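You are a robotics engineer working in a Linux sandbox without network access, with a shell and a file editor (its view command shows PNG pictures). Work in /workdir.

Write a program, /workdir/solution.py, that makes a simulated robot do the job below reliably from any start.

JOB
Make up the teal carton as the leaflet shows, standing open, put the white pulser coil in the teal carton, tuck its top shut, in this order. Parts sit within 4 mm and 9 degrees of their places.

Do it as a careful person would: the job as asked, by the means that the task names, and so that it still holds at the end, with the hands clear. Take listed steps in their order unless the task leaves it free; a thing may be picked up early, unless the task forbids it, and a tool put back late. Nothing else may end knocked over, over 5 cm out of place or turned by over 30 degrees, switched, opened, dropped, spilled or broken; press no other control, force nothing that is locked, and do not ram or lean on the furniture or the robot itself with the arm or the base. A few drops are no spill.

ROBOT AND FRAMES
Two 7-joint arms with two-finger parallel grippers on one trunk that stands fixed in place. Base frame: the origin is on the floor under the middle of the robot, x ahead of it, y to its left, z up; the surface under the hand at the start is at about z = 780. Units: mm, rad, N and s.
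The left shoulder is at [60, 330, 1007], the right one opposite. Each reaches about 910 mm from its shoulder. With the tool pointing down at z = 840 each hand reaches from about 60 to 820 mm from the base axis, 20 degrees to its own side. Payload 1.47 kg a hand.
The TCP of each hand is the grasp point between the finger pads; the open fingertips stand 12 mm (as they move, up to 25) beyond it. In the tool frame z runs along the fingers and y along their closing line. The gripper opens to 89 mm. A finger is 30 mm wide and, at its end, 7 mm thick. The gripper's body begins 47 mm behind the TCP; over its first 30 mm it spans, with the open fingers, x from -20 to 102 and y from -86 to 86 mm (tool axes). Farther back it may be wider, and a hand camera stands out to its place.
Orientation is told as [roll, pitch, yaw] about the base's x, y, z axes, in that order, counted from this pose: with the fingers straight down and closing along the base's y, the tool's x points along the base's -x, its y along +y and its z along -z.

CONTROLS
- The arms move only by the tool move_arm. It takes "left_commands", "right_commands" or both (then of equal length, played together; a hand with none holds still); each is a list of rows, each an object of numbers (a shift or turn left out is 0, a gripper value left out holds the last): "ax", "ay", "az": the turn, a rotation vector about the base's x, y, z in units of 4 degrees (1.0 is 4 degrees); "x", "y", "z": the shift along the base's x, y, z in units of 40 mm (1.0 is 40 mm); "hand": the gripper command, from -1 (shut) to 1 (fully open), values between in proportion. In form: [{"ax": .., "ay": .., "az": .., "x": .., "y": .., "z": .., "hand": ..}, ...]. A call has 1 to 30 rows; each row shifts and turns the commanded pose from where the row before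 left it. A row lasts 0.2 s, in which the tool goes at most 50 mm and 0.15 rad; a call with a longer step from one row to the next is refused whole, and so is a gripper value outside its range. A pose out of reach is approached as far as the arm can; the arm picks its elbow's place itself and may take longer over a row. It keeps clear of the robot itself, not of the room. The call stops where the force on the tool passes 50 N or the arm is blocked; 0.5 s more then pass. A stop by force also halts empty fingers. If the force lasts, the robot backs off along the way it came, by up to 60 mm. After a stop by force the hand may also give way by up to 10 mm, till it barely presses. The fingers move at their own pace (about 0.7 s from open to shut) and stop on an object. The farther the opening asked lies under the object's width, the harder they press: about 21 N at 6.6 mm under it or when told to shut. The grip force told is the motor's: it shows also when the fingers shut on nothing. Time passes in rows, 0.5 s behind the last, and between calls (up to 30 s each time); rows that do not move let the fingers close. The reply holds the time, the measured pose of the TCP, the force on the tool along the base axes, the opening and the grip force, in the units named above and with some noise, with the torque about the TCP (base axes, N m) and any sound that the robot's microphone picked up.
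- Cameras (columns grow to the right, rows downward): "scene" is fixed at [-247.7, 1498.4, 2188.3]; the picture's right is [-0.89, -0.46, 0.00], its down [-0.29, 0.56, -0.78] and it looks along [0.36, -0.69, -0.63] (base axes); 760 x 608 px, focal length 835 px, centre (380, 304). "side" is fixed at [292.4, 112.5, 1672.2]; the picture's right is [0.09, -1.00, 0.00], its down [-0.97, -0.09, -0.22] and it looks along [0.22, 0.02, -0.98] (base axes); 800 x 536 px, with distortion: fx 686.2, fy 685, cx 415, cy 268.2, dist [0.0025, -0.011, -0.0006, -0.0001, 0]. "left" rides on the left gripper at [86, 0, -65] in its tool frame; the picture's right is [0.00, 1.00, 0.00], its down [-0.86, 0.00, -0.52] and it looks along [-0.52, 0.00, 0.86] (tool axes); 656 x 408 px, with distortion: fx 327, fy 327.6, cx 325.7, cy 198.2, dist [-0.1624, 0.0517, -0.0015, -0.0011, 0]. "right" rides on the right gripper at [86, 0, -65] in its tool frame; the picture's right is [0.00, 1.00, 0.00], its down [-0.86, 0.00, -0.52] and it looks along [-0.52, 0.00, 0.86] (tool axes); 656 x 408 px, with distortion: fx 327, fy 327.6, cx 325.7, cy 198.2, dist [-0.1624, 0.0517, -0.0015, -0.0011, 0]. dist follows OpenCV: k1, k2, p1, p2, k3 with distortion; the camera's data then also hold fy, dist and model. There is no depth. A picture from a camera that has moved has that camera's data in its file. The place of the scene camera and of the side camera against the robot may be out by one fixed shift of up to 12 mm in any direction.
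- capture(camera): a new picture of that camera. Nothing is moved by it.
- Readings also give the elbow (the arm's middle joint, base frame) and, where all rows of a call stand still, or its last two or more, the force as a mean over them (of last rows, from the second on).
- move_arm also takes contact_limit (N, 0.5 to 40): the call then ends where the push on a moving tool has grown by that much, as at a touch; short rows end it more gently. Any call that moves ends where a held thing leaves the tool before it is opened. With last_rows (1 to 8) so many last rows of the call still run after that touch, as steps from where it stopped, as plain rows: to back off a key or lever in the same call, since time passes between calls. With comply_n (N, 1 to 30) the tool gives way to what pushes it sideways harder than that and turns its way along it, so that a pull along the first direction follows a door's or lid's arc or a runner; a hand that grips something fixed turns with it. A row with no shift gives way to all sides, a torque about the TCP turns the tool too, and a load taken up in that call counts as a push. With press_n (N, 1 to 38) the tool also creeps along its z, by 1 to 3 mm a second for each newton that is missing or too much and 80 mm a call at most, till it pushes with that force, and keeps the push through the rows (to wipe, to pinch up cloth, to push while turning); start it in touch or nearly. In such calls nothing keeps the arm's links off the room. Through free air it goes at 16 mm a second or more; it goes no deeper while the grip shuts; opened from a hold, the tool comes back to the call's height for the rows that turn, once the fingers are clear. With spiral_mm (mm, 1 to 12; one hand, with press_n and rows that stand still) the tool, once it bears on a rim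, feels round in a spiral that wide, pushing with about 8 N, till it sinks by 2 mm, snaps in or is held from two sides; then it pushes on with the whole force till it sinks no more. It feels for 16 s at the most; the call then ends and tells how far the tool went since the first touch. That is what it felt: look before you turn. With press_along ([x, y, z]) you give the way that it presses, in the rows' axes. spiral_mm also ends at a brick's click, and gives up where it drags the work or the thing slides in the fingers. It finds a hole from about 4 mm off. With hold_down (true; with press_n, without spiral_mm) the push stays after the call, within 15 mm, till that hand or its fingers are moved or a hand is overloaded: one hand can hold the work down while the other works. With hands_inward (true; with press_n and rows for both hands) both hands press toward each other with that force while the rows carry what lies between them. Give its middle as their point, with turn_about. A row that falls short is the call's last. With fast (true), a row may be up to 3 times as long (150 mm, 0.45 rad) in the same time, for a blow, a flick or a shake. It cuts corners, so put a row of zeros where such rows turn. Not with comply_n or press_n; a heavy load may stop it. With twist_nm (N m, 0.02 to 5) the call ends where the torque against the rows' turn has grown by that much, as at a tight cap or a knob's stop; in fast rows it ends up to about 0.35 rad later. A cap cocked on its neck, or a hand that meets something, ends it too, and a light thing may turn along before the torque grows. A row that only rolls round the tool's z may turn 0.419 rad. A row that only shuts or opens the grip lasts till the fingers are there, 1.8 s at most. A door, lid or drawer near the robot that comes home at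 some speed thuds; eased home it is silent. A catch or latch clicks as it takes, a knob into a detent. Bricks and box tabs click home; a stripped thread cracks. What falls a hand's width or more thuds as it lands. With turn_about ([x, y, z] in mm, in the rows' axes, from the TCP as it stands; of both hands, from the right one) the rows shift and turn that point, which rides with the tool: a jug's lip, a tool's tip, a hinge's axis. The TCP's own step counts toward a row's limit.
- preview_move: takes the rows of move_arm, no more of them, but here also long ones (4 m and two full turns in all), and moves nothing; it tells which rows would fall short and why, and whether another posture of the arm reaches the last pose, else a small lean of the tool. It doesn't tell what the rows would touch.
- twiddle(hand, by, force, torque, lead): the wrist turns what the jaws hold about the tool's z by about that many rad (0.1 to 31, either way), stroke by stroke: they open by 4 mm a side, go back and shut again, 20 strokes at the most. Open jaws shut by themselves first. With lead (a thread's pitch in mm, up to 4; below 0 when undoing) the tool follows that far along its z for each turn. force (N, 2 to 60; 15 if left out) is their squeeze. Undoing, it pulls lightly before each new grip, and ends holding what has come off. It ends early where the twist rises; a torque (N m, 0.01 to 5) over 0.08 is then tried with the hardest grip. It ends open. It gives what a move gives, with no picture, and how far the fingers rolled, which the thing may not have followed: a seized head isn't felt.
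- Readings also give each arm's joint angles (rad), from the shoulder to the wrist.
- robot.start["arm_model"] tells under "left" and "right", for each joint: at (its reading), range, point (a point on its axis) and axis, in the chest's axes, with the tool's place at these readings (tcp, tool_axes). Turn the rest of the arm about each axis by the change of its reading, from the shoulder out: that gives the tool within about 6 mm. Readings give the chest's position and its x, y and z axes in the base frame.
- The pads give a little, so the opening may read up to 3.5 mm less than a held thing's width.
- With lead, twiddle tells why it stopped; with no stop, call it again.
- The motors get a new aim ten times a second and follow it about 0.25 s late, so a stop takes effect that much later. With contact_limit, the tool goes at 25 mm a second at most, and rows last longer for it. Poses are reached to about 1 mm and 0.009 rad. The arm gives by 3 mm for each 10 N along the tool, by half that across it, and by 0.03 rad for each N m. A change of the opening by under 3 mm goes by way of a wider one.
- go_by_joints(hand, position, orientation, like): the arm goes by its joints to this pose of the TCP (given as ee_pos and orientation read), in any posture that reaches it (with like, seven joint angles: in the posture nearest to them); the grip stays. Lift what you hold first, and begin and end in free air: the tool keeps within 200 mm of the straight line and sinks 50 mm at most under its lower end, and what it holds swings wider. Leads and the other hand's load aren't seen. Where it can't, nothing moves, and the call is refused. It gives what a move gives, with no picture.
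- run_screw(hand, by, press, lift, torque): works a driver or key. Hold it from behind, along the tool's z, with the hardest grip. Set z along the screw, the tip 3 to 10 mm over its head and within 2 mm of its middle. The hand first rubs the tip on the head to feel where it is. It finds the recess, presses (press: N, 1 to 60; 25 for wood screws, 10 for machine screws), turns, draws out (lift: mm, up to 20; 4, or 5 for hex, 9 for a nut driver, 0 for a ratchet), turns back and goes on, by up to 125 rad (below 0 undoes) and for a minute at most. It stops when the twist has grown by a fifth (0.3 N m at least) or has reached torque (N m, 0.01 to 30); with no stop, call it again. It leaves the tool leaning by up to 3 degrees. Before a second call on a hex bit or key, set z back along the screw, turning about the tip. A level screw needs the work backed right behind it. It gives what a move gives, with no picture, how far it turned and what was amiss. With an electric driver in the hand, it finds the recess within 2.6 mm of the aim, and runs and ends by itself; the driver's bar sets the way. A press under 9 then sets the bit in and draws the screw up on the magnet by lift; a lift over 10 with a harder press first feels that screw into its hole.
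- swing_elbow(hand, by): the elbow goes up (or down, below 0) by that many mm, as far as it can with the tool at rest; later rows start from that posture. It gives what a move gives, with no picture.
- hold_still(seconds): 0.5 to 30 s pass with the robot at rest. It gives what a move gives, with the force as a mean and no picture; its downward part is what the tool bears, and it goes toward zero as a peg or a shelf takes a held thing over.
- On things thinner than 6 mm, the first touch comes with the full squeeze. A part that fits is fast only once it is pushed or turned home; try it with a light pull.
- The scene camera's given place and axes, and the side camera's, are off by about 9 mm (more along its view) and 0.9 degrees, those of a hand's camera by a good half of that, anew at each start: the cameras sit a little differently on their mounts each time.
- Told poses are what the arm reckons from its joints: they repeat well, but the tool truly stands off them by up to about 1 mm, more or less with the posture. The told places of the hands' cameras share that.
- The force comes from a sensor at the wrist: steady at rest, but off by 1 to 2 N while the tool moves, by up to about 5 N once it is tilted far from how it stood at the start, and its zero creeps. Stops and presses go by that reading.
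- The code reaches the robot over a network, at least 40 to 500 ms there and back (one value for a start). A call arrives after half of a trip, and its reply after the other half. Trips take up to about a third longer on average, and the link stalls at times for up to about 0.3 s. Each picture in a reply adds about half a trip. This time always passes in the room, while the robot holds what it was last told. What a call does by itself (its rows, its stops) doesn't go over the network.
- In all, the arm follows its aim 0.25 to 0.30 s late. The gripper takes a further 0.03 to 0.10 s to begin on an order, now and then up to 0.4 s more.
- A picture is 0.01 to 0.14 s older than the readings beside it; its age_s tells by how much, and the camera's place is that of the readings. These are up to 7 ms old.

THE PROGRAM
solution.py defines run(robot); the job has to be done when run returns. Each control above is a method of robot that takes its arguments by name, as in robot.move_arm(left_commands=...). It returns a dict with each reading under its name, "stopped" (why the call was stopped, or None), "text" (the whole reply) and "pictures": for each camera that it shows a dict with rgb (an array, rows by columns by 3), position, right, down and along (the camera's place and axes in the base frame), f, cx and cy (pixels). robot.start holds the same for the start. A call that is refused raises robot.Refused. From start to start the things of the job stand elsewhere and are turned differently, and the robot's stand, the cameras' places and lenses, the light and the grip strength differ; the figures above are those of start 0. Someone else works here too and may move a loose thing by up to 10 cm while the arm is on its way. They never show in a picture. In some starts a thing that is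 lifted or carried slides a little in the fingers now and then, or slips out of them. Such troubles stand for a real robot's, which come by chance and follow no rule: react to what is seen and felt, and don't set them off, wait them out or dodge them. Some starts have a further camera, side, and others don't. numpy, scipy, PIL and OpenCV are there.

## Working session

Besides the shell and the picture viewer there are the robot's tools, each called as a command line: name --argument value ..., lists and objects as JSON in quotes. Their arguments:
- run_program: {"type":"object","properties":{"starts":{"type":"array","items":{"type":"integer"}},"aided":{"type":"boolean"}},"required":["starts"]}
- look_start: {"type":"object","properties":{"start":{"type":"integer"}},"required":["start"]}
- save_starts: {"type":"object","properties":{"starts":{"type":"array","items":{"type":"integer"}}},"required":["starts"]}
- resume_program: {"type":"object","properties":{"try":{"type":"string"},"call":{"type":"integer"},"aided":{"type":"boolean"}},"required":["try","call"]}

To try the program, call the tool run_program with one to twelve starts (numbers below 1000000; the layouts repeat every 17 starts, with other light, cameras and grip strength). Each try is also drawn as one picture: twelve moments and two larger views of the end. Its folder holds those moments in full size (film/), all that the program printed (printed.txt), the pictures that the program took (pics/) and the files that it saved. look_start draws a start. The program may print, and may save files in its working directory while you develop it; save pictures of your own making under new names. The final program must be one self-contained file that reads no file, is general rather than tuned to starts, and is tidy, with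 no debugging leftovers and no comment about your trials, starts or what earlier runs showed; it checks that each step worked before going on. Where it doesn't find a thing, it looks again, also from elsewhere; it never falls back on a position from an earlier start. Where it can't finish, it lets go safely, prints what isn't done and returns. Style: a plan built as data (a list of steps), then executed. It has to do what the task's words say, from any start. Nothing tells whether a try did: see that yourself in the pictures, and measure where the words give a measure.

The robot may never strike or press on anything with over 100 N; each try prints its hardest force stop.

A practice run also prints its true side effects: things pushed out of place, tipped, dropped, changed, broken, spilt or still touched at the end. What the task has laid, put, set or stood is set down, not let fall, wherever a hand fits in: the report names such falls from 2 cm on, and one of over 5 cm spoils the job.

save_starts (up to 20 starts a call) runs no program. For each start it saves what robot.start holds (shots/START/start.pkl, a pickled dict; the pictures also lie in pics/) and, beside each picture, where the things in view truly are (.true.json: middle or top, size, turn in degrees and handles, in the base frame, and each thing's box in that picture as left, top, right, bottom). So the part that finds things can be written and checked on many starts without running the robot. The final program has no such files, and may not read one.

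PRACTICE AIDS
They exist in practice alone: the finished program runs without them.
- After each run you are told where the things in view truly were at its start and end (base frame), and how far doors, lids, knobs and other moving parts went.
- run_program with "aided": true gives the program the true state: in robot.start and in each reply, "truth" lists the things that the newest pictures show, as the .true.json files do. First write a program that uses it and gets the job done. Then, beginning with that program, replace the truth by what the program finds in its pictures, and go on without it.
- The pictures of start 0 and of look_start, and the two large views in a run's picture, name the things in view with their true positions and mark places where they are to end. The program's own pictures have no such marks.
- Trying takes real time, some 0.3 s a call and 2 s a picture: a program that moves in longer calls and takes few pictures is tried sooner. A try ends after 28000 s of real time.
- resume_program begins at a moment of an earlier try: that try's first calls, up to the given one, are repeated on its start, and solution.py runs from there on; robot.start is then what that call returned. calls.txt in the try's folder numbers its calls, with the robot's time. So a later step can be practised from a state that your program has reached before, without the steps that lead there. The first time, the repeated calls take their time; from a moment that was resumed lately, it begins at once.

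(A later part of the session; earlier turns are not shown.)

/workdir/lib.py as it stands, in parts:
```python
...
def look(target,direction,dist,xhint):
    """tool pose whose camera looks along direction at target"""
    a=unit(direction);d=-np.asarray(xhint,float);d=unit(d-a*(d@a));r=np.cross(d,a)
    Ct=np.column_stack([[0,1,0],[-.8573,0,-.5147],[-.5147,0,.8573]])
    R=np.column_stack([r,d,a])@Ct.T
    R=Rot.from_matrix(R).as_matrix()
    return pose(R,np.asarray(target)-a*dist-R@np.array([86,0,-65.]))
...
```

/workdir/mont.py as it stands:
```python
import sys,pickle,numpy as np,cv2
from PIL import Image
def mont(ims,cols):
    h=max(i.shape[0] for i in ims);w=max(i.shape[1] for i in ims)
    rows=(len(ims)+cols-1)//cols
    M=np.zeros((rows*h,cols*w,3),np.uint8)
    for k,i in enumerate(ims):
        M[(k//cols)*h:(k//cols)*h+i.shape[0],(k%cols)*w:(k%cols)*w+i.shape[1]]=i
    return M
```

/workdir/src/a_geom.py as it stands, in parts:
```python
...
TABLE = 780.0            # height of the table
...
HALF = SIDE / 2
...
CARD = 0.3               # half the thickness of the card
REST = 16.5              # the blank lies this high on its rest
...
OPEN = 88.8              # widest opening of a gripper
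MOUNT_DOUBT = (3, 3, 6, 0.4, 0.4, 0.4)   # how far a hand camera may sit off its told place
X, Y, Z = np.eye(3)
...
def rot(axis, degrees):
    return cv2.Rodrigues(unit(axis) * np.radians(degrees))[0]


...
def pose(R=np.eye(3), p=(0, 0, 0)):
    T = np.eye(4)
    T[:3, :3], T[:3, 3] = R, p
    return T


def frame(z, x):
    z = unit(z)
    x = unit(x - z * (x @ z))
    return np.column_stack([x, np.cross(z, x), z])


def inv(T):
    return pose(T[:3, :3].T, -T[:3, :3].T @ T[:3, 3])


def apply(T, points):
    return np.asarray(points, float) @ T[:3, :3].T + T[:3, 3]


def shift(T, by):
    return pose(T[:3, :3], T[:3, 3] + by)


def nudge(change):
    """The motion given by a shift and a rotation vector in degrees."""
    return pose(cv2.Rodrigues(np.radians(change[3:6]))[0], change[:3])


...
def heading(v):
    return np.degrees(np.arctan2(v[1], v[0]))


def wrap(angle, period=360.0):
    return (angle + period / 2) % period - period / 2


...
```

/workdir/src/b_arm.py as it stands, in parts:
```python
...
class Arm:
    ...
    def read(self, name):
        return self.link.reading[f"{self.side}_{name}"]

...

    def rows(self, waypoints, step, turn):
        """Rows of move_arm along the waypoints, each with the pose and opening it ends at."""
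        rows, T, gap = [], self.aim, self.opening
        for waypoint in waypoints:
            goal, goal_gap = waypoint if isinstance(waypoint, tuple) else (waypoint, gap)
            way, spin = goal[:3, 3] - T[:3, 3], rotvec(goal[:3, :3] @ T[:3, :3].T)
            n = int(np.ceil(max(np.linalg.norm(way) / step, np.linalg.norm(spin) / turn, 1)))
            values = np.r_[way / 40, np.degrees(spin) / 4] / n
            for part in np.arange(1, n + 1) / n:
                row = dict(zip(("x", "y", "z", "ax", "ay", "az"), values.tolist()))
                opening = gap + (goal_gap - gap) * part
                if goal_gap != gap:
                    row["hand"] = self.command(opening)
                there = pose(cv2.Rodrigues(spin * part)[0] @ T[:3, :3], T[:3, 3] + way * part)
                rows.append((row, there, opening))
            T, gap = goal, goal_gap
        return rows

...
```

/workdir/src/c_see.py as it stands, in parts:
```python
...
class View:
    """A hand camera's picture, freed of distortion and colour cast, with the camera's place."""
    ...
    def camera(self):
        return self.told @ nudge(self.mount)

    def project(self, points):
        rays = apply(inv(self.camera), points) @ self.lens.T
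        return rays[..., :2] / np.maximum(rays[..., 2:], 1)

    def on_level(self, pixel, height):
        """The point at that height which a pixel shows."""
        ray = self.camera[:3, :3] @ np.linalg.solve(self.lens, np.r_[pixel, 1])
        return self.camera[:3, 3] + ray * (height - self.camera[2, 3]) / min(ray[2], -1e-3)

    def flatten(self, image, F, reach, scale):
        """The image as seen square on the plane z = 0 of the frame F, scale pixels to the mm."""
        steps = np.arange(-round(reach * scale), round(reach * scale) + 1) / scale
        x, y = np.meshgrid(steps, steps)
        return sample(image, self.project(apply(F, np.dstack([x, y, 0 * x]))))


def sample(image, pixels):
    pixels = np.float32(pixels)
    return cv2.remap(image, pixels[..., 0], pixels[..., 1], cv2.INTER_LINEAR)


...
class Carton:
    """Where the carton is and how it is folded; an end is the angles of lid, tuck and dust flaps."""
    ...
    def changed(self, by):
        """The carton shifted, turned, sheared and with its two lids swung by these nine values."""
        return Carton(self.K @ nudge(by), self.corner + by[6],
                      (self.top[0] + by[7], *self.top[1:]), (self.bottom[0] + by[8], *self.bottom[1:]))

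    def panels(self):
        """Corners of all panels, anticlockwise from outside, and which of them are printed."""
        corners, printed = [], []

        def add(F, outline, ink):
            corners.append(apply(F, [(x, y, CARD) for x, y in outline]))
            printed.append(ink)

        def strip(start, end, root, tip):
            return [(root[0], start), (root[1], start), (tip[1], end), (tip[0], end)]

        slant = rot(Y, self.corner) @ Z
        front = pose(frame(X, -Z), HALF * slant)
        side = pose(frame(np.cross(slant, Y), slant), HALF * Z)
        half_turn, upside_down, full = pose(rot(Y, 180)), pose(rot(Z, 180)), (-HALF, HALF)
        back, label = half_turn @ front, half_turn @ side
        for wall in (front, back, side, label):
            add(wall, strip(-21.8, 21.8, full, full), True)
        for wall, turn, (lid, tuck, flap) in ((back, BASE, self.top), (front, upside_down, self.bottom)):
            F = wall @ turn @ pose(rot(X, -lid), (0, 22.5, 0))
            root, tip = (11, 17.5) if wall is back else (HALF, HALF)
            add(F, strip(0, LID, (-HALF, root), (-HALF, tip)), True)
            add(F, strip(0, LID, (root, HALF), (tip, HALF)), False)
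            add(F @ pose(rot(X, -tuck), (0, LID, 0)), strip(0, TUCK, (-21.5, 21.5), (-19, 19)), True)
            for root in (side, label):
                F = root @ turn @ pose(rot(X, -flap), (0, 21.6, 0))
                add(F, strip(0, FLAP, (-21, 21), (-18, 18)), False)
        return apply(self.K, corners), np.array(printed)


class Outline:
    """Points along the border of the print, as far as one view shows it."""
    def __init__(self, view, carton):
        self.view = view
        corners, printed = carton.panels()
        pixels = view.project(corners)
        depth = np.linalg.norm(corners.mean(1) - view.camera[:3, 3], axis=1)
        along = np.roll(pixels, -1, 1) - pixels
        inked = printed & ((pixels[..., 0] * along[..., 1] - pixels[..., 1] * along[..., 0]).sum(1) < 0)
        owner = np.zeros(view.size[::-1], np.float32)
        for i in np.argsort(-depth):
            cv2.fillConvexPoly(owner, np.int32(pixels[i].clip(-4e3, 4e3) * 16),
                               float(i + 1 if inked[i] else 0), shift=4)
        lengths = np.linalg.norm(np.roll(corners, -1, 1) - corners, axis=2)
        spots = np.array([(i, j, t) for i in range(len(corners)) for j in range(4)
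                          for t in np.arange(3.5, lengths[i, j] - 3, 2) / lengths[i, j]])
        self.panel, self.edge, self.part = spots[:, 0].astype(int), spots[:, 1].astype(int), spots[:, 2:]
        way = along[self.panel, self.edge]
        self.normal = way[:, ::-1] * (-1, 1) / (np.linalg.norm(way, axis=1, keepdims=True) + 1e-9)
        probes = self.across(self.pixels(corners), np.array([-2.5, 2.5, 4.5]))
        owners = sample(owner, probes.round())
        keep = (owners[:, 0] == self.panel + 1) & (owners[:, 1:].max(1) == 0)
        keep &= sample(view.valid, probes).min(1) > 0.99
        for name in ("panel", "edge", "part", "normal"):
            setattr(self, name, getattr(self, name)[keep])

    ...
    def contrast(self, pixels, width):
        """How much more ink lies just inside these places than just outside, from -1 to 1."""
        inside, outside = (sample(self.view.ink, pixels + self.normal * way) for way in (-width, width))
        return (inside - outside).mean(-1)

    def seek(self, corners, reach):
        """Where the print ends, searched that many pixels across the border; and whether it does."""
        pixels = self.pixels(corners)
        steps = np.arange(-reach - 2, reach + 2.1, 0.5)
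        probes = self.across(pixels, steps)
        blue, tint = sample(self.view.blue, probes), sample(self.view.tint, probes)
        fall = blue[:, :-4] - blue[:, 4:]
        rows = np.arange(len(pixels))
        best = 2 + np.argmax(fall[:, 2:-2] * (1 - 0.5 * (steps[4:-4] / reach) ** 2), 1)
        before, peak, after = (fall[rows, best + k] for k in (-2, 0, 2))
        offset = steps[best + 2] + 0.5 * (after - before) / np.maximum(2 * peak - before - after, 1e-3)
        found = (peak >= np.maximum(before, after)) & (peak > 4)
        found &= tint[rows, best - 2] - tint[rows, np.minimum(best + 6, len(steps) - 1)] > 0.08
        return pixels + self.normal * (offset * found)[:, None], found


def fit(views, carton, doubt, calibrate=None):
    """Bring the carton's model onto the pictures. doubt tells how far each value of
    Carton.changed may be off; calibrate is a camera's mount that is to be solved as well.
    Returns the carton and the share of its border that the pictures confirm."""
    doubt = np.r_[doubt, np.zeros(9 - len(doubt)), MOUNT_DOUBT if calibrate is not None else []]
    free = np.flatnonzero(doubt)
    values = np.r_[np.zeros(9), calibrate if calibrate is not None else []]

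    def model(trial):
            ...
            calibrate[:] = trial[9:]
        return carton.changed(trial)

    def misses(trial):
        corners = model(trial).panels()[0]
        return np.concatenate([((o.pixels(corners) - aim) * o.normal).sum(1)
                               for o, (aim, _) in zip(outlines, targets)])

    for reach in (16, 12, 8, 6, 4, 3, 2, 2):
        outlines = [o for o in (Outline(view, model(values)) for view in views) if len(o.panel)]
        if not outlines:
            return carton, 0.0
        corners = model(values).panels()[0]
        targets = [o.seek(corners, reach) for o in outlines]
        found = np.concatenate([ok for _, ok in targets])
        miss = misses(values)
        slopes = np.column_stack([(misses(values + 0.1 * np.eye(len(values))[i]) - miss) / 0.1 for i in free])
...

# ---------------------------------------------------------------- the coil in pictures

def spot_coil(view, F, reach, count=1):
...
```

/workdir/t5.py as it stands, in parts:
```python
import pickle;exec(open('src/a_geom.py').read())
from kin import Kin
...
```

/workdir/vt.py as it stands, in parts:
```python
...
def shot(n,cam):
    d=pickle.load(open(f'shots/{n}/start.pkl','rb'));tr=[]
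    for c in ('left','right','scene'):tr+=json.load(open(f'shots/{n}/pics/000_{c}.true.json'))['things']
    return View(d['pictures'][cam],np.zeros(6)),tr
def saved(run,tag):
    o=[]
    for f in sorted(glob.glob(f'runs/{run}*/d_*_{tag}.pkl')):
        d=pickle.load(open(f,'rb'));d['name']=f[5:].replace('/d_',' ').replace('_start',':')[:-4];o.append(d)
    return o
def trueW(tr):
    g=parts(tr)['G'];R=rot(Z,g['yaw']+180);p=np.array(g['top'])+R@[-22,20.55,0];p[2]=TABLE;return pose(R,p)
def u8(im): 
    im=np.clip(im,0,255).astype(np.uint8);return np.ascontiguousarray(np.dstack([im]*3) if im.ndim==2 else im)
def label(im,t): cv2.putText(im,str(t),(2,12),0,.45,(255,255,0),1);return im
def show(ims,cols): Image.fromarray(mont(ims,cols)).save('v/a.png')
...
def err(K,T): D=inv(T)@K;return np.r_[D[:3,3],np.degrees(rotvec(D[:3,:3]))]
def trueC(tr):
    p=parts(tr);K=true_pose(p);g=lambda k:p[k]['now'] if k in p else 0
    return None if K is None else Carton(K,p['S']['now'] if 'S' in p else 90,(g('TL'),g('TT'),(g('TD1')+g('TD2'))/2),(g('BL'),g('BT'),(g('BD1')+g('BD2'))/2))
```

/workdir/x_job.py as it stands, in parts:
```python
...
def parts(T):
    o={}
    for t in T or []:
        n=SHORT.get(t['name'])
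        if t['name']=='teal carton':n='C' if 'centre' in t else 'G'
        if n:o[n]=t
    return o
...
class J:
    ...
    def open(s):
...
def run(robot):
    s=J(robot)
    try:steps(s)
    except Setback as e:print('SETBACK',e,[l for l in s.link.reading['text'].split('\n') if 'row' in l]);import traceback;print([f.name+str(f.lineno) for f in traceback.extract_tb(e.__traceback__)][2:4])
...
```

```bash
cd /workdir && python3 - <<'E'
s=open('src/c_see.py').read()
s=s.replace('''# ---------------------------------------------------------------- the coil in pictures
''','''def search(view, cartons, reach, step):
    """Slide each of these cartons over the table; returns the score and the carton that match best."""
    steps = np.arange(-reach, reach + 1e-6, step)
    moves = np.array([(x, y, 0) for x in steps for y in steps])
    best = (0.0, cartons[0])
    for carton in cartons:
        outline = Outline(view, carton)
        if len(outline.panel) < 20:
            continue
        points = outline.points(carton.panels()[0])
        width = step * view.lens[0, 0] / np.linalg.norm(points.mean(0) - view.camera[:3, 3])
        scores = outline.contrast(view.project(points + moves[:, None]), max(width, 2))
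        if scores.max() > best[0]:
            best = (scores.max(), replace(carton, K=shift(carton.K, moves[scores.argmax()])))
    return best


def patches(view, height):
    """Middles of the strongly coloured patches that are about as large as the carton."""
    vivid = cv2.morphologyEx(np.uint8((view.tint > 0.3) * view.valid), cv2.MORPH_CLOSE, disc(3))
    _, _, stats, middles = cv2.connectedComponentsWithStats(vivid)
    for area, middle in zip(stats[1:, cv2.CC_STAT_AREA], middles[1:]):
        point = view.on_level(middle, height)
        scale = np.linalg.norm(point - view.camera[:3, 3]) / view.lens[0, 0]
        if 300 < area * scale ** 2 < 20000 and np.linalg.norm(point[:2]) < 900:
            yield point


def lying(place, yaw, corner):
    """The carton on its rest, label down, with the label's middle at that place."""
    K = pose(rot(Z, yaw) @ rot(Y, 90 - corner), [*place[:2], TABLE + REST + 1.5])
    return Carton(K, corner)


# ---------------------------------------------------------------- the coil in pictures
''')
s=s.replace('''def sample(image, pixels):''','''def disc(radius):
    return cv2.getStructuringElement(cv2.MORPH_ELLIPSE, (2 * radius + 1, 2 * radius + 1))


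def sample(image, pixels):''')
s=s.replace('''def lying(place, yaw, corner):
    """The carton on its rest, label down, with the label's middle at that place."""
    K = pose(rot(Z, yaw) @ rot(Y, 90 - corner), [*place[:2], TABLE + REST + 1.5])
    return Carton(K, corner)
''','''def lying(place, yaw, corner, floor=TABLE + REST):
    """The carton lying on its front if it is flat, else on its label, opened by that angle."""
    tip = 90 if corner < 15 else 90 - corner
    height = floor + CARD + HALF * np.sin(np.radians(corner))
    return Carton(pose(rot(Z, yaw) @ rot(Y, tip), [*place[:2], height]), corner)
''')
s+='''

# ---------------------------------------------------------------- the table in pictures

class TableMap:
    """How far each place on the table is from its edges and from the tall things on it."""
    F, REACH, SCALE = pose(p=(550, 0, TABLE)), 450, 0.5

    def __init__(self, views, blank):
        cells = np.mgrid[:2 * round(self.REACH * self.SCALE) + 1, :2 * round(self.REACH * self.SCALE) + 1]
        away = np.linalg.norm(np.dstack(cells[::-1]) - self.cell(blank), axis=2) / self.SCALE
        free, tall = np.zeros(away.shape, bool), np.zeros(away.shape, bool)
        for view in views:
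            seen = view.flatten(view.valid, self.F, self.REACH, self.SCALE) > 0.99
            rgb = view.flatten(cv2.GaussianBlur(view.rgb, (0, 0), 1), self.F, self.REACH, self.SCALE)
            light = rgb.mean(2) + 15
            hue = (rgb - rgb.mean(2, keepdims=True)) / light[..., None]
            steep = cv2.morphologyEx(np.log(light), cv2.MORPH_GRADIENT, disc(1))
            plain = seen & (steep < 0.09) & (light > 75) & (np.ptp(hue, axis=2) < 0.2)
            plain = cv2.morphologyEx(np.uint8(plain), cv2.MORPH_OPEN, disc(6))
            count, labels = cv2.connectedComponents(plain)
            free |= np.isin(labels, [i for i in range(1, count)
                                     if (labels == i).sum() > 2000 and away[labels == i].min() < 200])
            coloured = seen & (light > 35) & ((hue[..., 1] - hue[..., 0] > 0.1) | (hue[..., 0] - hue[..., 1] > 0.2))
            tall |= cv2.morphologyEx(np.uint8(coloured & (away > 95)), cv2.MORPH_OPEN, disc(9)) > 0
        self.free = free
        self.top = cv2.morphologyEx(np.uint8(free | (away < 40)), cv2.MORPH_CLOSE, disc(25))
        self.to_edge = cv2.distanceTransform(self.top, cv2.DIST_L2, 5) / self.SCALE
        self.to_tall = cv2.distanceTransform(np.uint8(free | ~tall), cv2.DIST_L2, 5) / self.SCALE

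    def cell(self, points):
        return (apply(inv(self.F), points)[..., :2] + self.REACH) * self.SCALE

    def at(self, distances, points):
        return sample(distances, self.cell(np.reshape(points, (-1, 1, 3)))).ravel()
'''
open('src/c_see.py','w').write(s)
E
cat > t7.py <<'E'
from vt import *
ims=[]
for n in range(17):
    vs=[shot(n,c)[0] for c in('left','right')];tr=shot(n,'left')[1];W=trueW(tr);t=time.time();o=f'{n}:'
    for v in vs:
        r=sorted([search(v,[lying(p,y,6) for y in range(0,360,10)],24,4) for p in patches(v,TABLE+20)],key=lambda r:-r[0])
        if r:
            c,q=fit([v],r[0][1],[1,5,5,6,0,0,0,3]);e=err(c.K@pose(rot(Y,-90)),W)
            o+=f' | {len(r)} {r[0][0]:.2f}/{r[1][0] if len(r)>1 else 0:.2f} q{q:.2f} {e[[0,1,5]].round()}'
    m=TableMap(vs,W[:3,3]);print(o,round(time.time()-t,1))
    f=vs[1].flatten(vs[1].rgb*vs[1].valid[...,None],m.F,m.REACH,m.SCALE)*.7
    f[m.top>0]+=(0,0,80);f[m.free]+=(0,60,0);f[m.to_tall==0]+=(130,0,0)
    ims.append(label(u8(f.transpose(1,0,2)[::-1,::-1][80:-110])[:,30:-30].copy(),n))
show(ims,4)
E
python3 t7.py
```

```text
0: | 3 0.86/0.43 q0.81 [-8. -5. -1.] | 4 0.77/0.44 q0.53 [-1. -4. -2.] 0.8
1: | 5 0.64/0.33 q0.89 [1. 3. 0.] | 4 0.72/0.37 q0.79 [-4.  5.  1.] 0.9
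2: | 2 0.80/0.23 q0.72 [ 5. -2.  1.] | 4 0.80/0.41 q0.73 [-0.  1. -0.] 0.7
3: | 4 0.67/0.32 q0.91 [-2. -2. -1.] | 4 0.93/0.52 q0.81 [-4.  2.  0.] 0.9
4: | 3 0.69/0.51 q0.75 [ 4. -6. -0.] | 4 0.71/0.44 q0.86 [ 0. -8.  0.] 0.8
5: | 3 0.82/0.27 q0.63 [ 1.  3. -0.] | 4 0.82/0.40 q0.62 [ 3. -9. -2.] 0.8
6: | 4 0.97/0.37 q0.81 [ 0. -5. -0.] | 4 0.85/0.46 q0.72 [ -2. -13.  -0.] 0.9
7: | 4 0.58/0.40 q0.79 [-2. -4. -0.] | 4 0.47/0.41 q0.63 [-7. -0. -1.] 0.9
8: | 4 0.96/0.31 q0.73 [-3.  5. -0.] | 4 0.67/0.41 q0.70 [2. 7. 0.] 0.9
9: | 4 0.99/0.58 q0.74 [-2.  1. -1.] | 4 0.77/0.39 q0.72 [ -2. -10.  -0.] 0.9
10: | 3 0.81/0.34 q0.70 [-2. -1. -1.] | 4 0.90/0.51 q0.71 [-1. -3. -1.] 0.8
11: | 3 0.82/0.69 q0.70 [-5. -0.  1.] | 4 0.81/0.46 q0.82 [-7.  3.  0.] 0.8
12: | 4 0.77/0.32 q0.82 [ 3. -4.  1.] | 5 0.70/0.46 q0.84 [ 1.  2. -0.] 1.0
13: | 2 0.93/0.43 q0.91 [-0. -6.  0.] | 4 0.49/0.37 q0.63 [ 3. -1.  1.] 0.7
14: | 3 0.88/0.30 q0.66 [-5. -1. -0.] | 4 0.90/0.40 q0.83 [-5.  1. -1.] 0.8
15: | 4 0.95/0.31 q0.68 [-5.  1.  0.] | 3 0.86/0.40 q0.76 [ 5. -1. -1.] 0.8
16: | 5 0.92/0.41 q0.83 [ 0. -7. -1.] | 4 0.84/0.44 q0.77 [ 1.  2. -1.] 1.0
```

View /workdir/v/a.png

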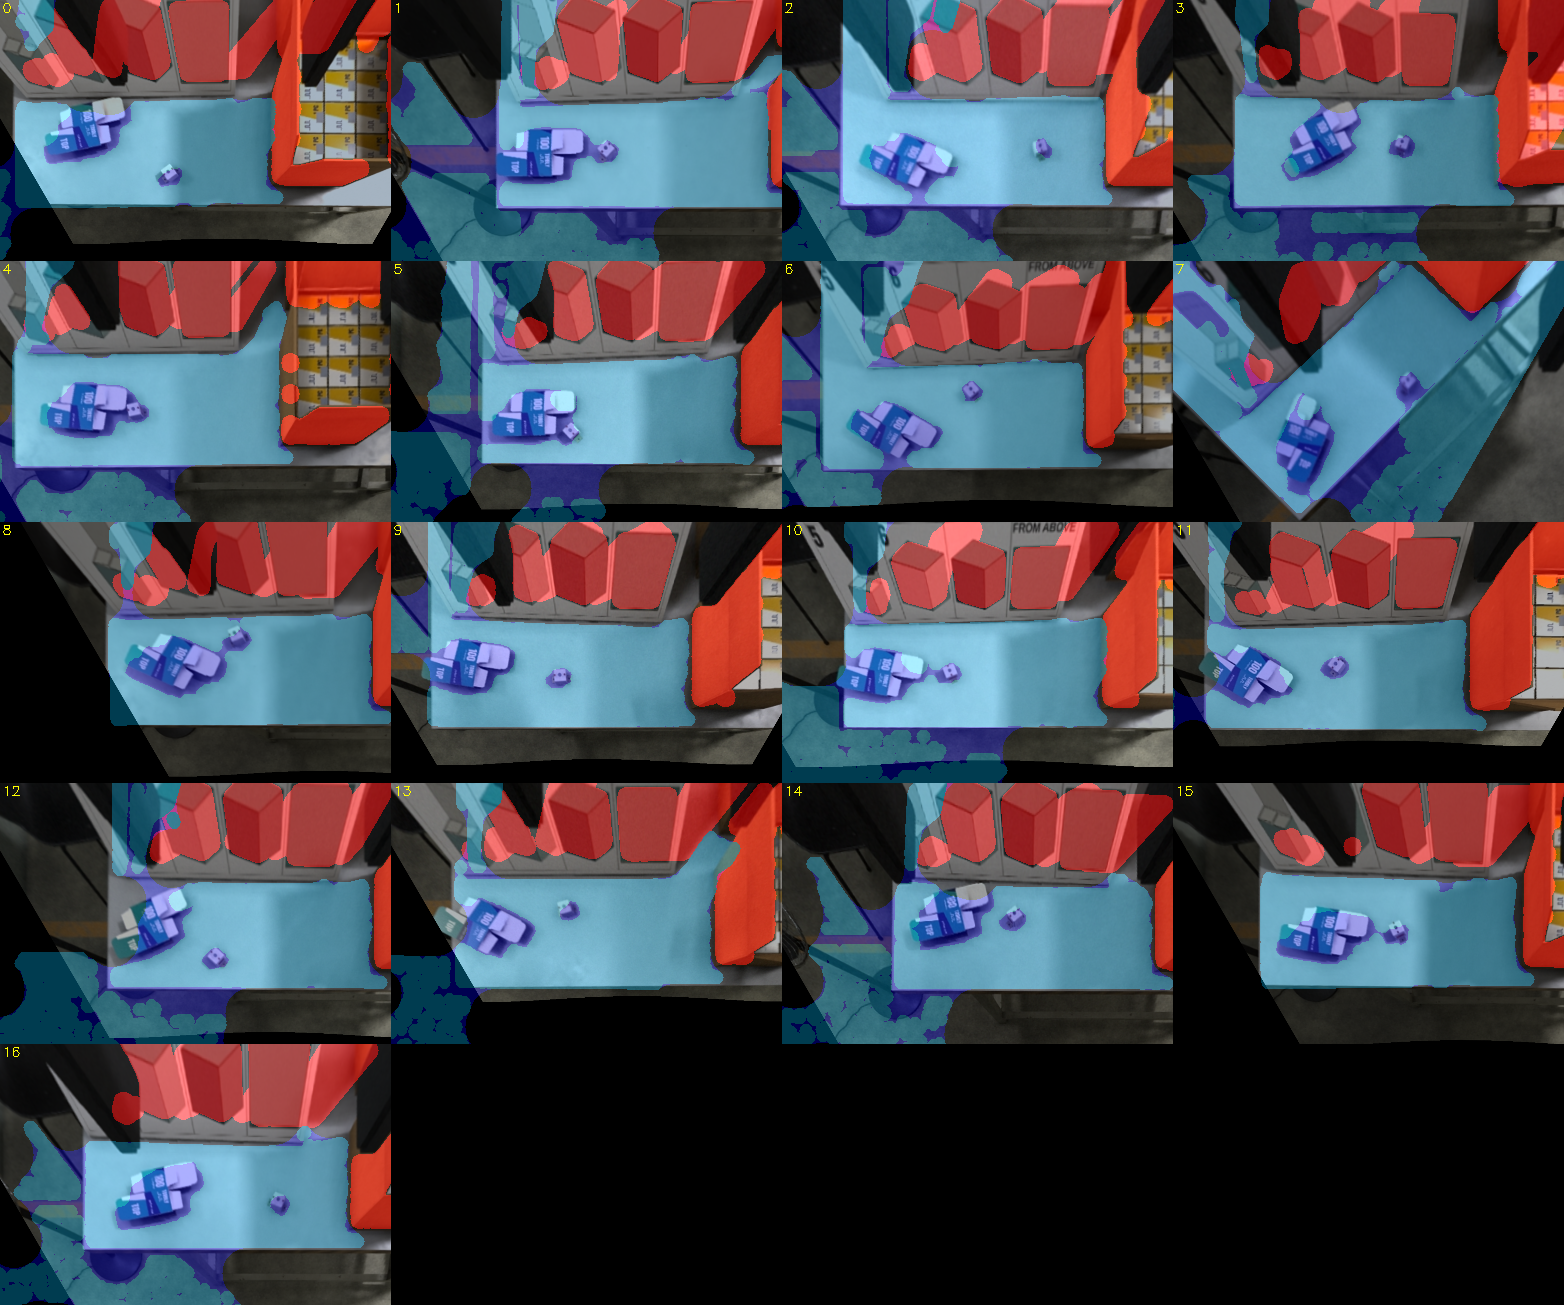

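```bash
cd /workdir && python3 - <<'E'
s=open('src/c_see.py').read()
a=s.index("            count, labels = cv2.connectedComponents(plain)");b=s.index("            coloured = seen")
s=s[:a]+'''            labels = cv2.connectedComponents(plain)[1]
            votes = np.bincount(labels.ravel(), (plain * light ** 2 * (away < 160)).ravel())
            free |= (labels == votes.argmax()) & (plain > 0)
'''+s[b:]
open('src/c_see.py','w').write(s)
E
cat > t8.py <<'E'
from vt import *
M=pickle.load(open('mounts.pkl','rb'));ims=[]
def one(run,tag,side,F,doubt):
    d=saved(run,tag)[0];v=View(d['pic'],M[run[4:],side]);c,q=fit([v],trueC(d['truth']),doubt)
    f=u8(v.flatten(v.rgb,c.K@F,26,8)[::-1])
    for k in range(-20,21,10):
        for j in range(-20,21,10):cv2.drawMarker(f,(208+8*k,208+8*j),(255,0,0),0,6)
    ims.append(f)
S2=pose(frame(-Z,-X),-22.3*Z)
one('043_start9','station1','right',S2,[2,2,2]);one('039_start2','station2','right',S2,[2,2,2]);one('043_start9','flipped','right',S2,[2,2,2])
one('043_start9','blankclose','left',pose(frame(-X,Z),(-2.6,44,-21.9)),[2,2,2])
show(ims,4)
E
python3 t8.py
```

```text
Traceback (most recent call last):
  File "/workdir/t8.py", line 10, in <module>
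    one('043_start9','station1','right',S2,[2,2,2]);one('039_start2','station2','right',S2,[2,2,2]);one('043_start9','flipped','right',S2,[2,2,2])
                                                                                                    ~~~^^^^^^^^^^^^^^^^^^^^^^^^^^^^^^^^^^^^^^^^^^^
  File "/workdir/t8.py", line 4, in one
    d=saved(run,tag)[0];v=View(d['pic'],M[run[4:],side]);c,q=fit([v],trueC(d['truth']),doubt)
      ~~~~~~~~~~~~~~^^^
IndexError: list index out of range
```

```bash
cd /workdir && sed -i "s/one('043_start9','flipped'/one('043_start1','topprefold'/" t8.py && python3 t8.py
```

```text
(no output)
```

View /workdir/v/a.png

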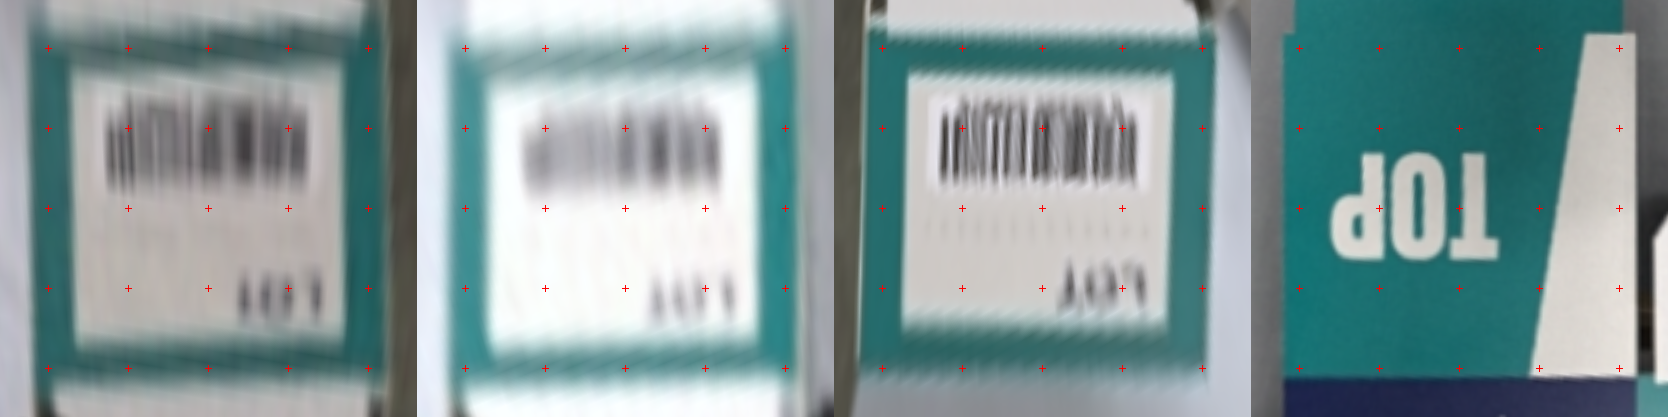

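```bash
cd /workdir && python3 - <<'E'
s=open('src/c_see.py').read()
s=s.replace('''        for wall in (front, back, side, label):
            add(wall, strip(-21.8, 21.8, full, full), True)
''','''        add(front, strip(-HALF, HALF, full, full), True)
        add(back, strip(-HALF, HALF, full, full), True)
        add(side, strip(-21.4, 21.4, full, full), True)
        for quarter, (end, width) in enumerate(2 * ((21.4, HALF), (HALF, 21.4))):
            add(label @ pose(rot(Z, 90 * quarter)), strip(16.8, end, (-16.8, 16.8), (-width, width)), True)
        add(label, strip(-16.8, 16.8, (-16.8, 16.8), (-16.8, 16.8)), False)
''')
s=s.replace("root, tip = (11, 17.5) if","root, tip = (8.9, 15.7) if").replace("(-21.5, 21.5), (-19, 19)","(-20.8, 20.8), (-19, 19)")
s=s.replace("np.array([-2.5, 2.5, 4.5])","np.array([-1.2, 2.0, 4.0])")
s=s.replace('''        fall = blue[:, :-4] - blue[:, 4:]
''','''        red = sample(self.view.rgb[..., 0], probes)
        fall = blue[:, :-4] - blue[:, 4:]
        fall += np.minimum(0.5 * abs(red[:, :-4] - red[:, 4:]), 2 * np.maximum(fall, 0))
''')
s=s.replace("def fit(views, carton, doubt, calibrate=None):","def fit(views, carton, doubt, calibrate=None, reach=16):")
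s=s.replace("    for reach in (16, 12, 8, 6, 4, 3, 2, 2):","    for reach in np.geomspace(reach, 2, 10).round():")
open('src/c_see.py','w').write(s)
s=open('src/b_arm.py').read()
s=s.replace('''    def rows(self, waypoints''','''    def look(self):
        return View(self.link.robot.capture(camera=self.side)["pictures"][self.side], self.mount)

    def rows(self, waypoints''')
open('src/b_arm.py','w').write(s)
s=open('src/a_geom.py').read()
s=s.replace("MOUNT_DOUBT = (3, 3, 6,","MOUNT_DOUBT = (3, 3, 8,")
open('src/a_geom.py','w').write(s)
E
cat > t7.py <<'E'
from vt import *
g=np.random.default_rng(0)
for run in('039_start2','043_start9','043_start1'):
    ds=saved(run,'blank?');T=trueC(ds[0]['truth']);o=[]
    for i in range(12):
        m=np.zeros(6);vs=[View(d['pic'],m) for d in ds];e=g.normal(size=6)*[4,4,8,.4,.4,.4]*(i>0)
        for v in vs:v.told=v.told@nudge(e)
        c0=T.changed(np.r_[0,g.normal(size=2)*6,g.normal()*1.5,np.zeros(5)])
        c,q=fit(vs,c0,[.5,12,12,4,1,1,1,3,0],m,reach=int(sys.argv[1]))
        o.append(np.r_[err(c.K,T.K)[:4],m+e,q*10])
    o=np.array(o);print(run,o[0],'\n  worst',abs(o-o[0]).max(0),(abs(o-o[0])[:,:3].max(1)>1).sum())
E
python3 t7.py 24; python3 t7.py 40
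```

```text
039_start2 [-0.6 -0.   0.8 -0.6 -0.8 -1.4  8.7  0.2  0.1  0.   9. ] 
  worst [0.1 0.1 0.  0.7 1.2 2.3 0.4 0.7 0.4 0.7 0.1] 0
043_start9 [-0.6  0.   0.2 -0.1 -0.7  0.9 -3.2 -0.1  0.2 -0.   9.2] 
  worst [0.1 0.  0.  0.6 1.6 1.  0.3 0.4 0.6 0.5 0.1] 0
043_start1 [-0.1 -0.1  1.3 -0.1 -3.2 -0.8  2.5 -0.1 -0.   0.   7.6] 
  worst [ 0.2 20.7  0.3  1.2  3.4  1.9  0.5  0.6  0.9  1.3  5. ] 1
039_start2 [-0.6 -0.   0.8 -0.6 -0.8 -1.4  8.6  0.2  0.1  0.   9. ] 
  worst [0.1 0.1 0.  0.7 1.1 2.3 0.4 0.7 0.4 0.7 0.1] 0
043_start9 [-0.6  0.   0.2 -0.1 -0.7  0.9 -3.2 -0.1  0.2 -0.   9.1] 
  worst [0.  0.  0.  0.6 1.6 1.1 0.3 0.4 0.6 0.5 0.1] 0
043_start1 [-0.1 -0.1  1.2 -0.2 -3.2 -0.8  2.5 -0.1  0.  -0.   7.5] 
  worst [0.2 0.1 0.1 1.2 3.4 2.  0.3 0.6 0.9 1.2 0.3] 0
```

```bash
cd /workdir && cat > t8.py <<'E'
from vt import *
v,tr=shot(6,'right');print(sorted(set(t['name'] for t in tr)));print([t for t in tr if 'leaf' in t['name']][:1])
for n in range(17):
    tr=shot(n,'right')[1];c=parts(tr)['coil'];W=trueW(tr);print(n,c['centre'][:2],wrap(c['yaw'],180),int(np.hypot(c['centre'][0]-60,c['centre'][1]+330)),W[:2,3].round(),round(heading(W[:3,0])),end=' | ')
# lean of the leaflet from two views
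a,b=shot(6,'left')[0],shot(6,'right')[0]
s=cv2.SIFT_create();g=lambda v:u8(v.rgb.mean(2))[...,0]
ka,da=s.detectAndCompute(g(a),None);kb,db=s.detectAndCompute(g(b),None)
ms=[m for m,n in cv2.BFMatcher().knnMatch(da,db,k=2) if m.distance<.75*n.distance]
P=[v.lens@inv(v.camera)[:3] for v in(a,b)]
Xh=cv2.triangulatePoints(*P,np.array([ka[m.queryIdx].pt for m in ms]).T,np.array([kb[m.trainIdx].pt for m in ms]).T);Xw=(Xh[:3]/Xh[3]).T
print();print(Xw[(Xw[:,0]>640)&(Xw[:,0]<900)&(Xw[:,2]>770)].round().tolist())
E
python3 t8.py
```

```text
['back box flap', 'bottom far-side dust flap', 'bottom label-side dust flap', 'bottom lid', 'bottom tuck', 'carton panel', 'left box flap', 'sealed carton', 'teal carton', 'top far-side dust flap', 'top lid', 'top tuck', 'white pulser coil']
[]
0 [490.0, 47.0] -53.0 571 [577. 207.] 13 | 1 [534.0, -44.0] -42.0 553 [525.  77.] 0 | 2 [539.0, -125.0] 17.0 521 [511. 129.] -22 | 3 [549.0, -71.0] -19.0 553 [559.  82.] 27 | 4 [533.0, 124.0] -78.0 655 [538. 218.] -5 | 5 [491.0, 32.0] 44.0 562 [524. 103.] 2 | 6 [583.0, 18.0] 40.0 628 [507. 172.] -30 | 7 [592.0, -78.0] -44.0 588 [480. 126.] 67 | 8 [598.0, -93.0] -67.0 587 [546.  22.] -24 | 9 [530.0, 56.0] -86.0 608 [552. 236.] -9 | 10 [540.0, 52.0] 23.0 613 [536. 187.] -10 | 11 [555.0, 56.0] -36.0 627 [537. 223.] -32 | 12 [489.0, -49.0] 49.0 512 [549.  76.] 24 | 13 [581.0, 37.0] -74.0 637 [548. 199.] -29 | 14 [573.0, -77.0] -50.0 571 [574.  48.] 14 | 15 [536.0, -62.0] 27.0 546 [529.  75.] -9 | 16 [517.0, -164.0] 69.0 486 [531.  64.] 12 | 
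[[702.0, -116.0, 901.0], [703.0, -108.0, 900.0], [701.0, -90.0, 897.0], [702.0, -86.0, 900.0], [749.0, -26.0, 986.0], [827.0, -140.0, 839.0], [650.0, -71.0, 806.0], [834.0, -136.0, 823.0], [712.0, 15.0, 918.0], [897.0, 48.0, 802.0], [661.0, 172.0, 836.0], [702.0, 140.0, 859.0], [876.0, 77.0, 796.0], [878.0, 77.0, 794.0]]
```

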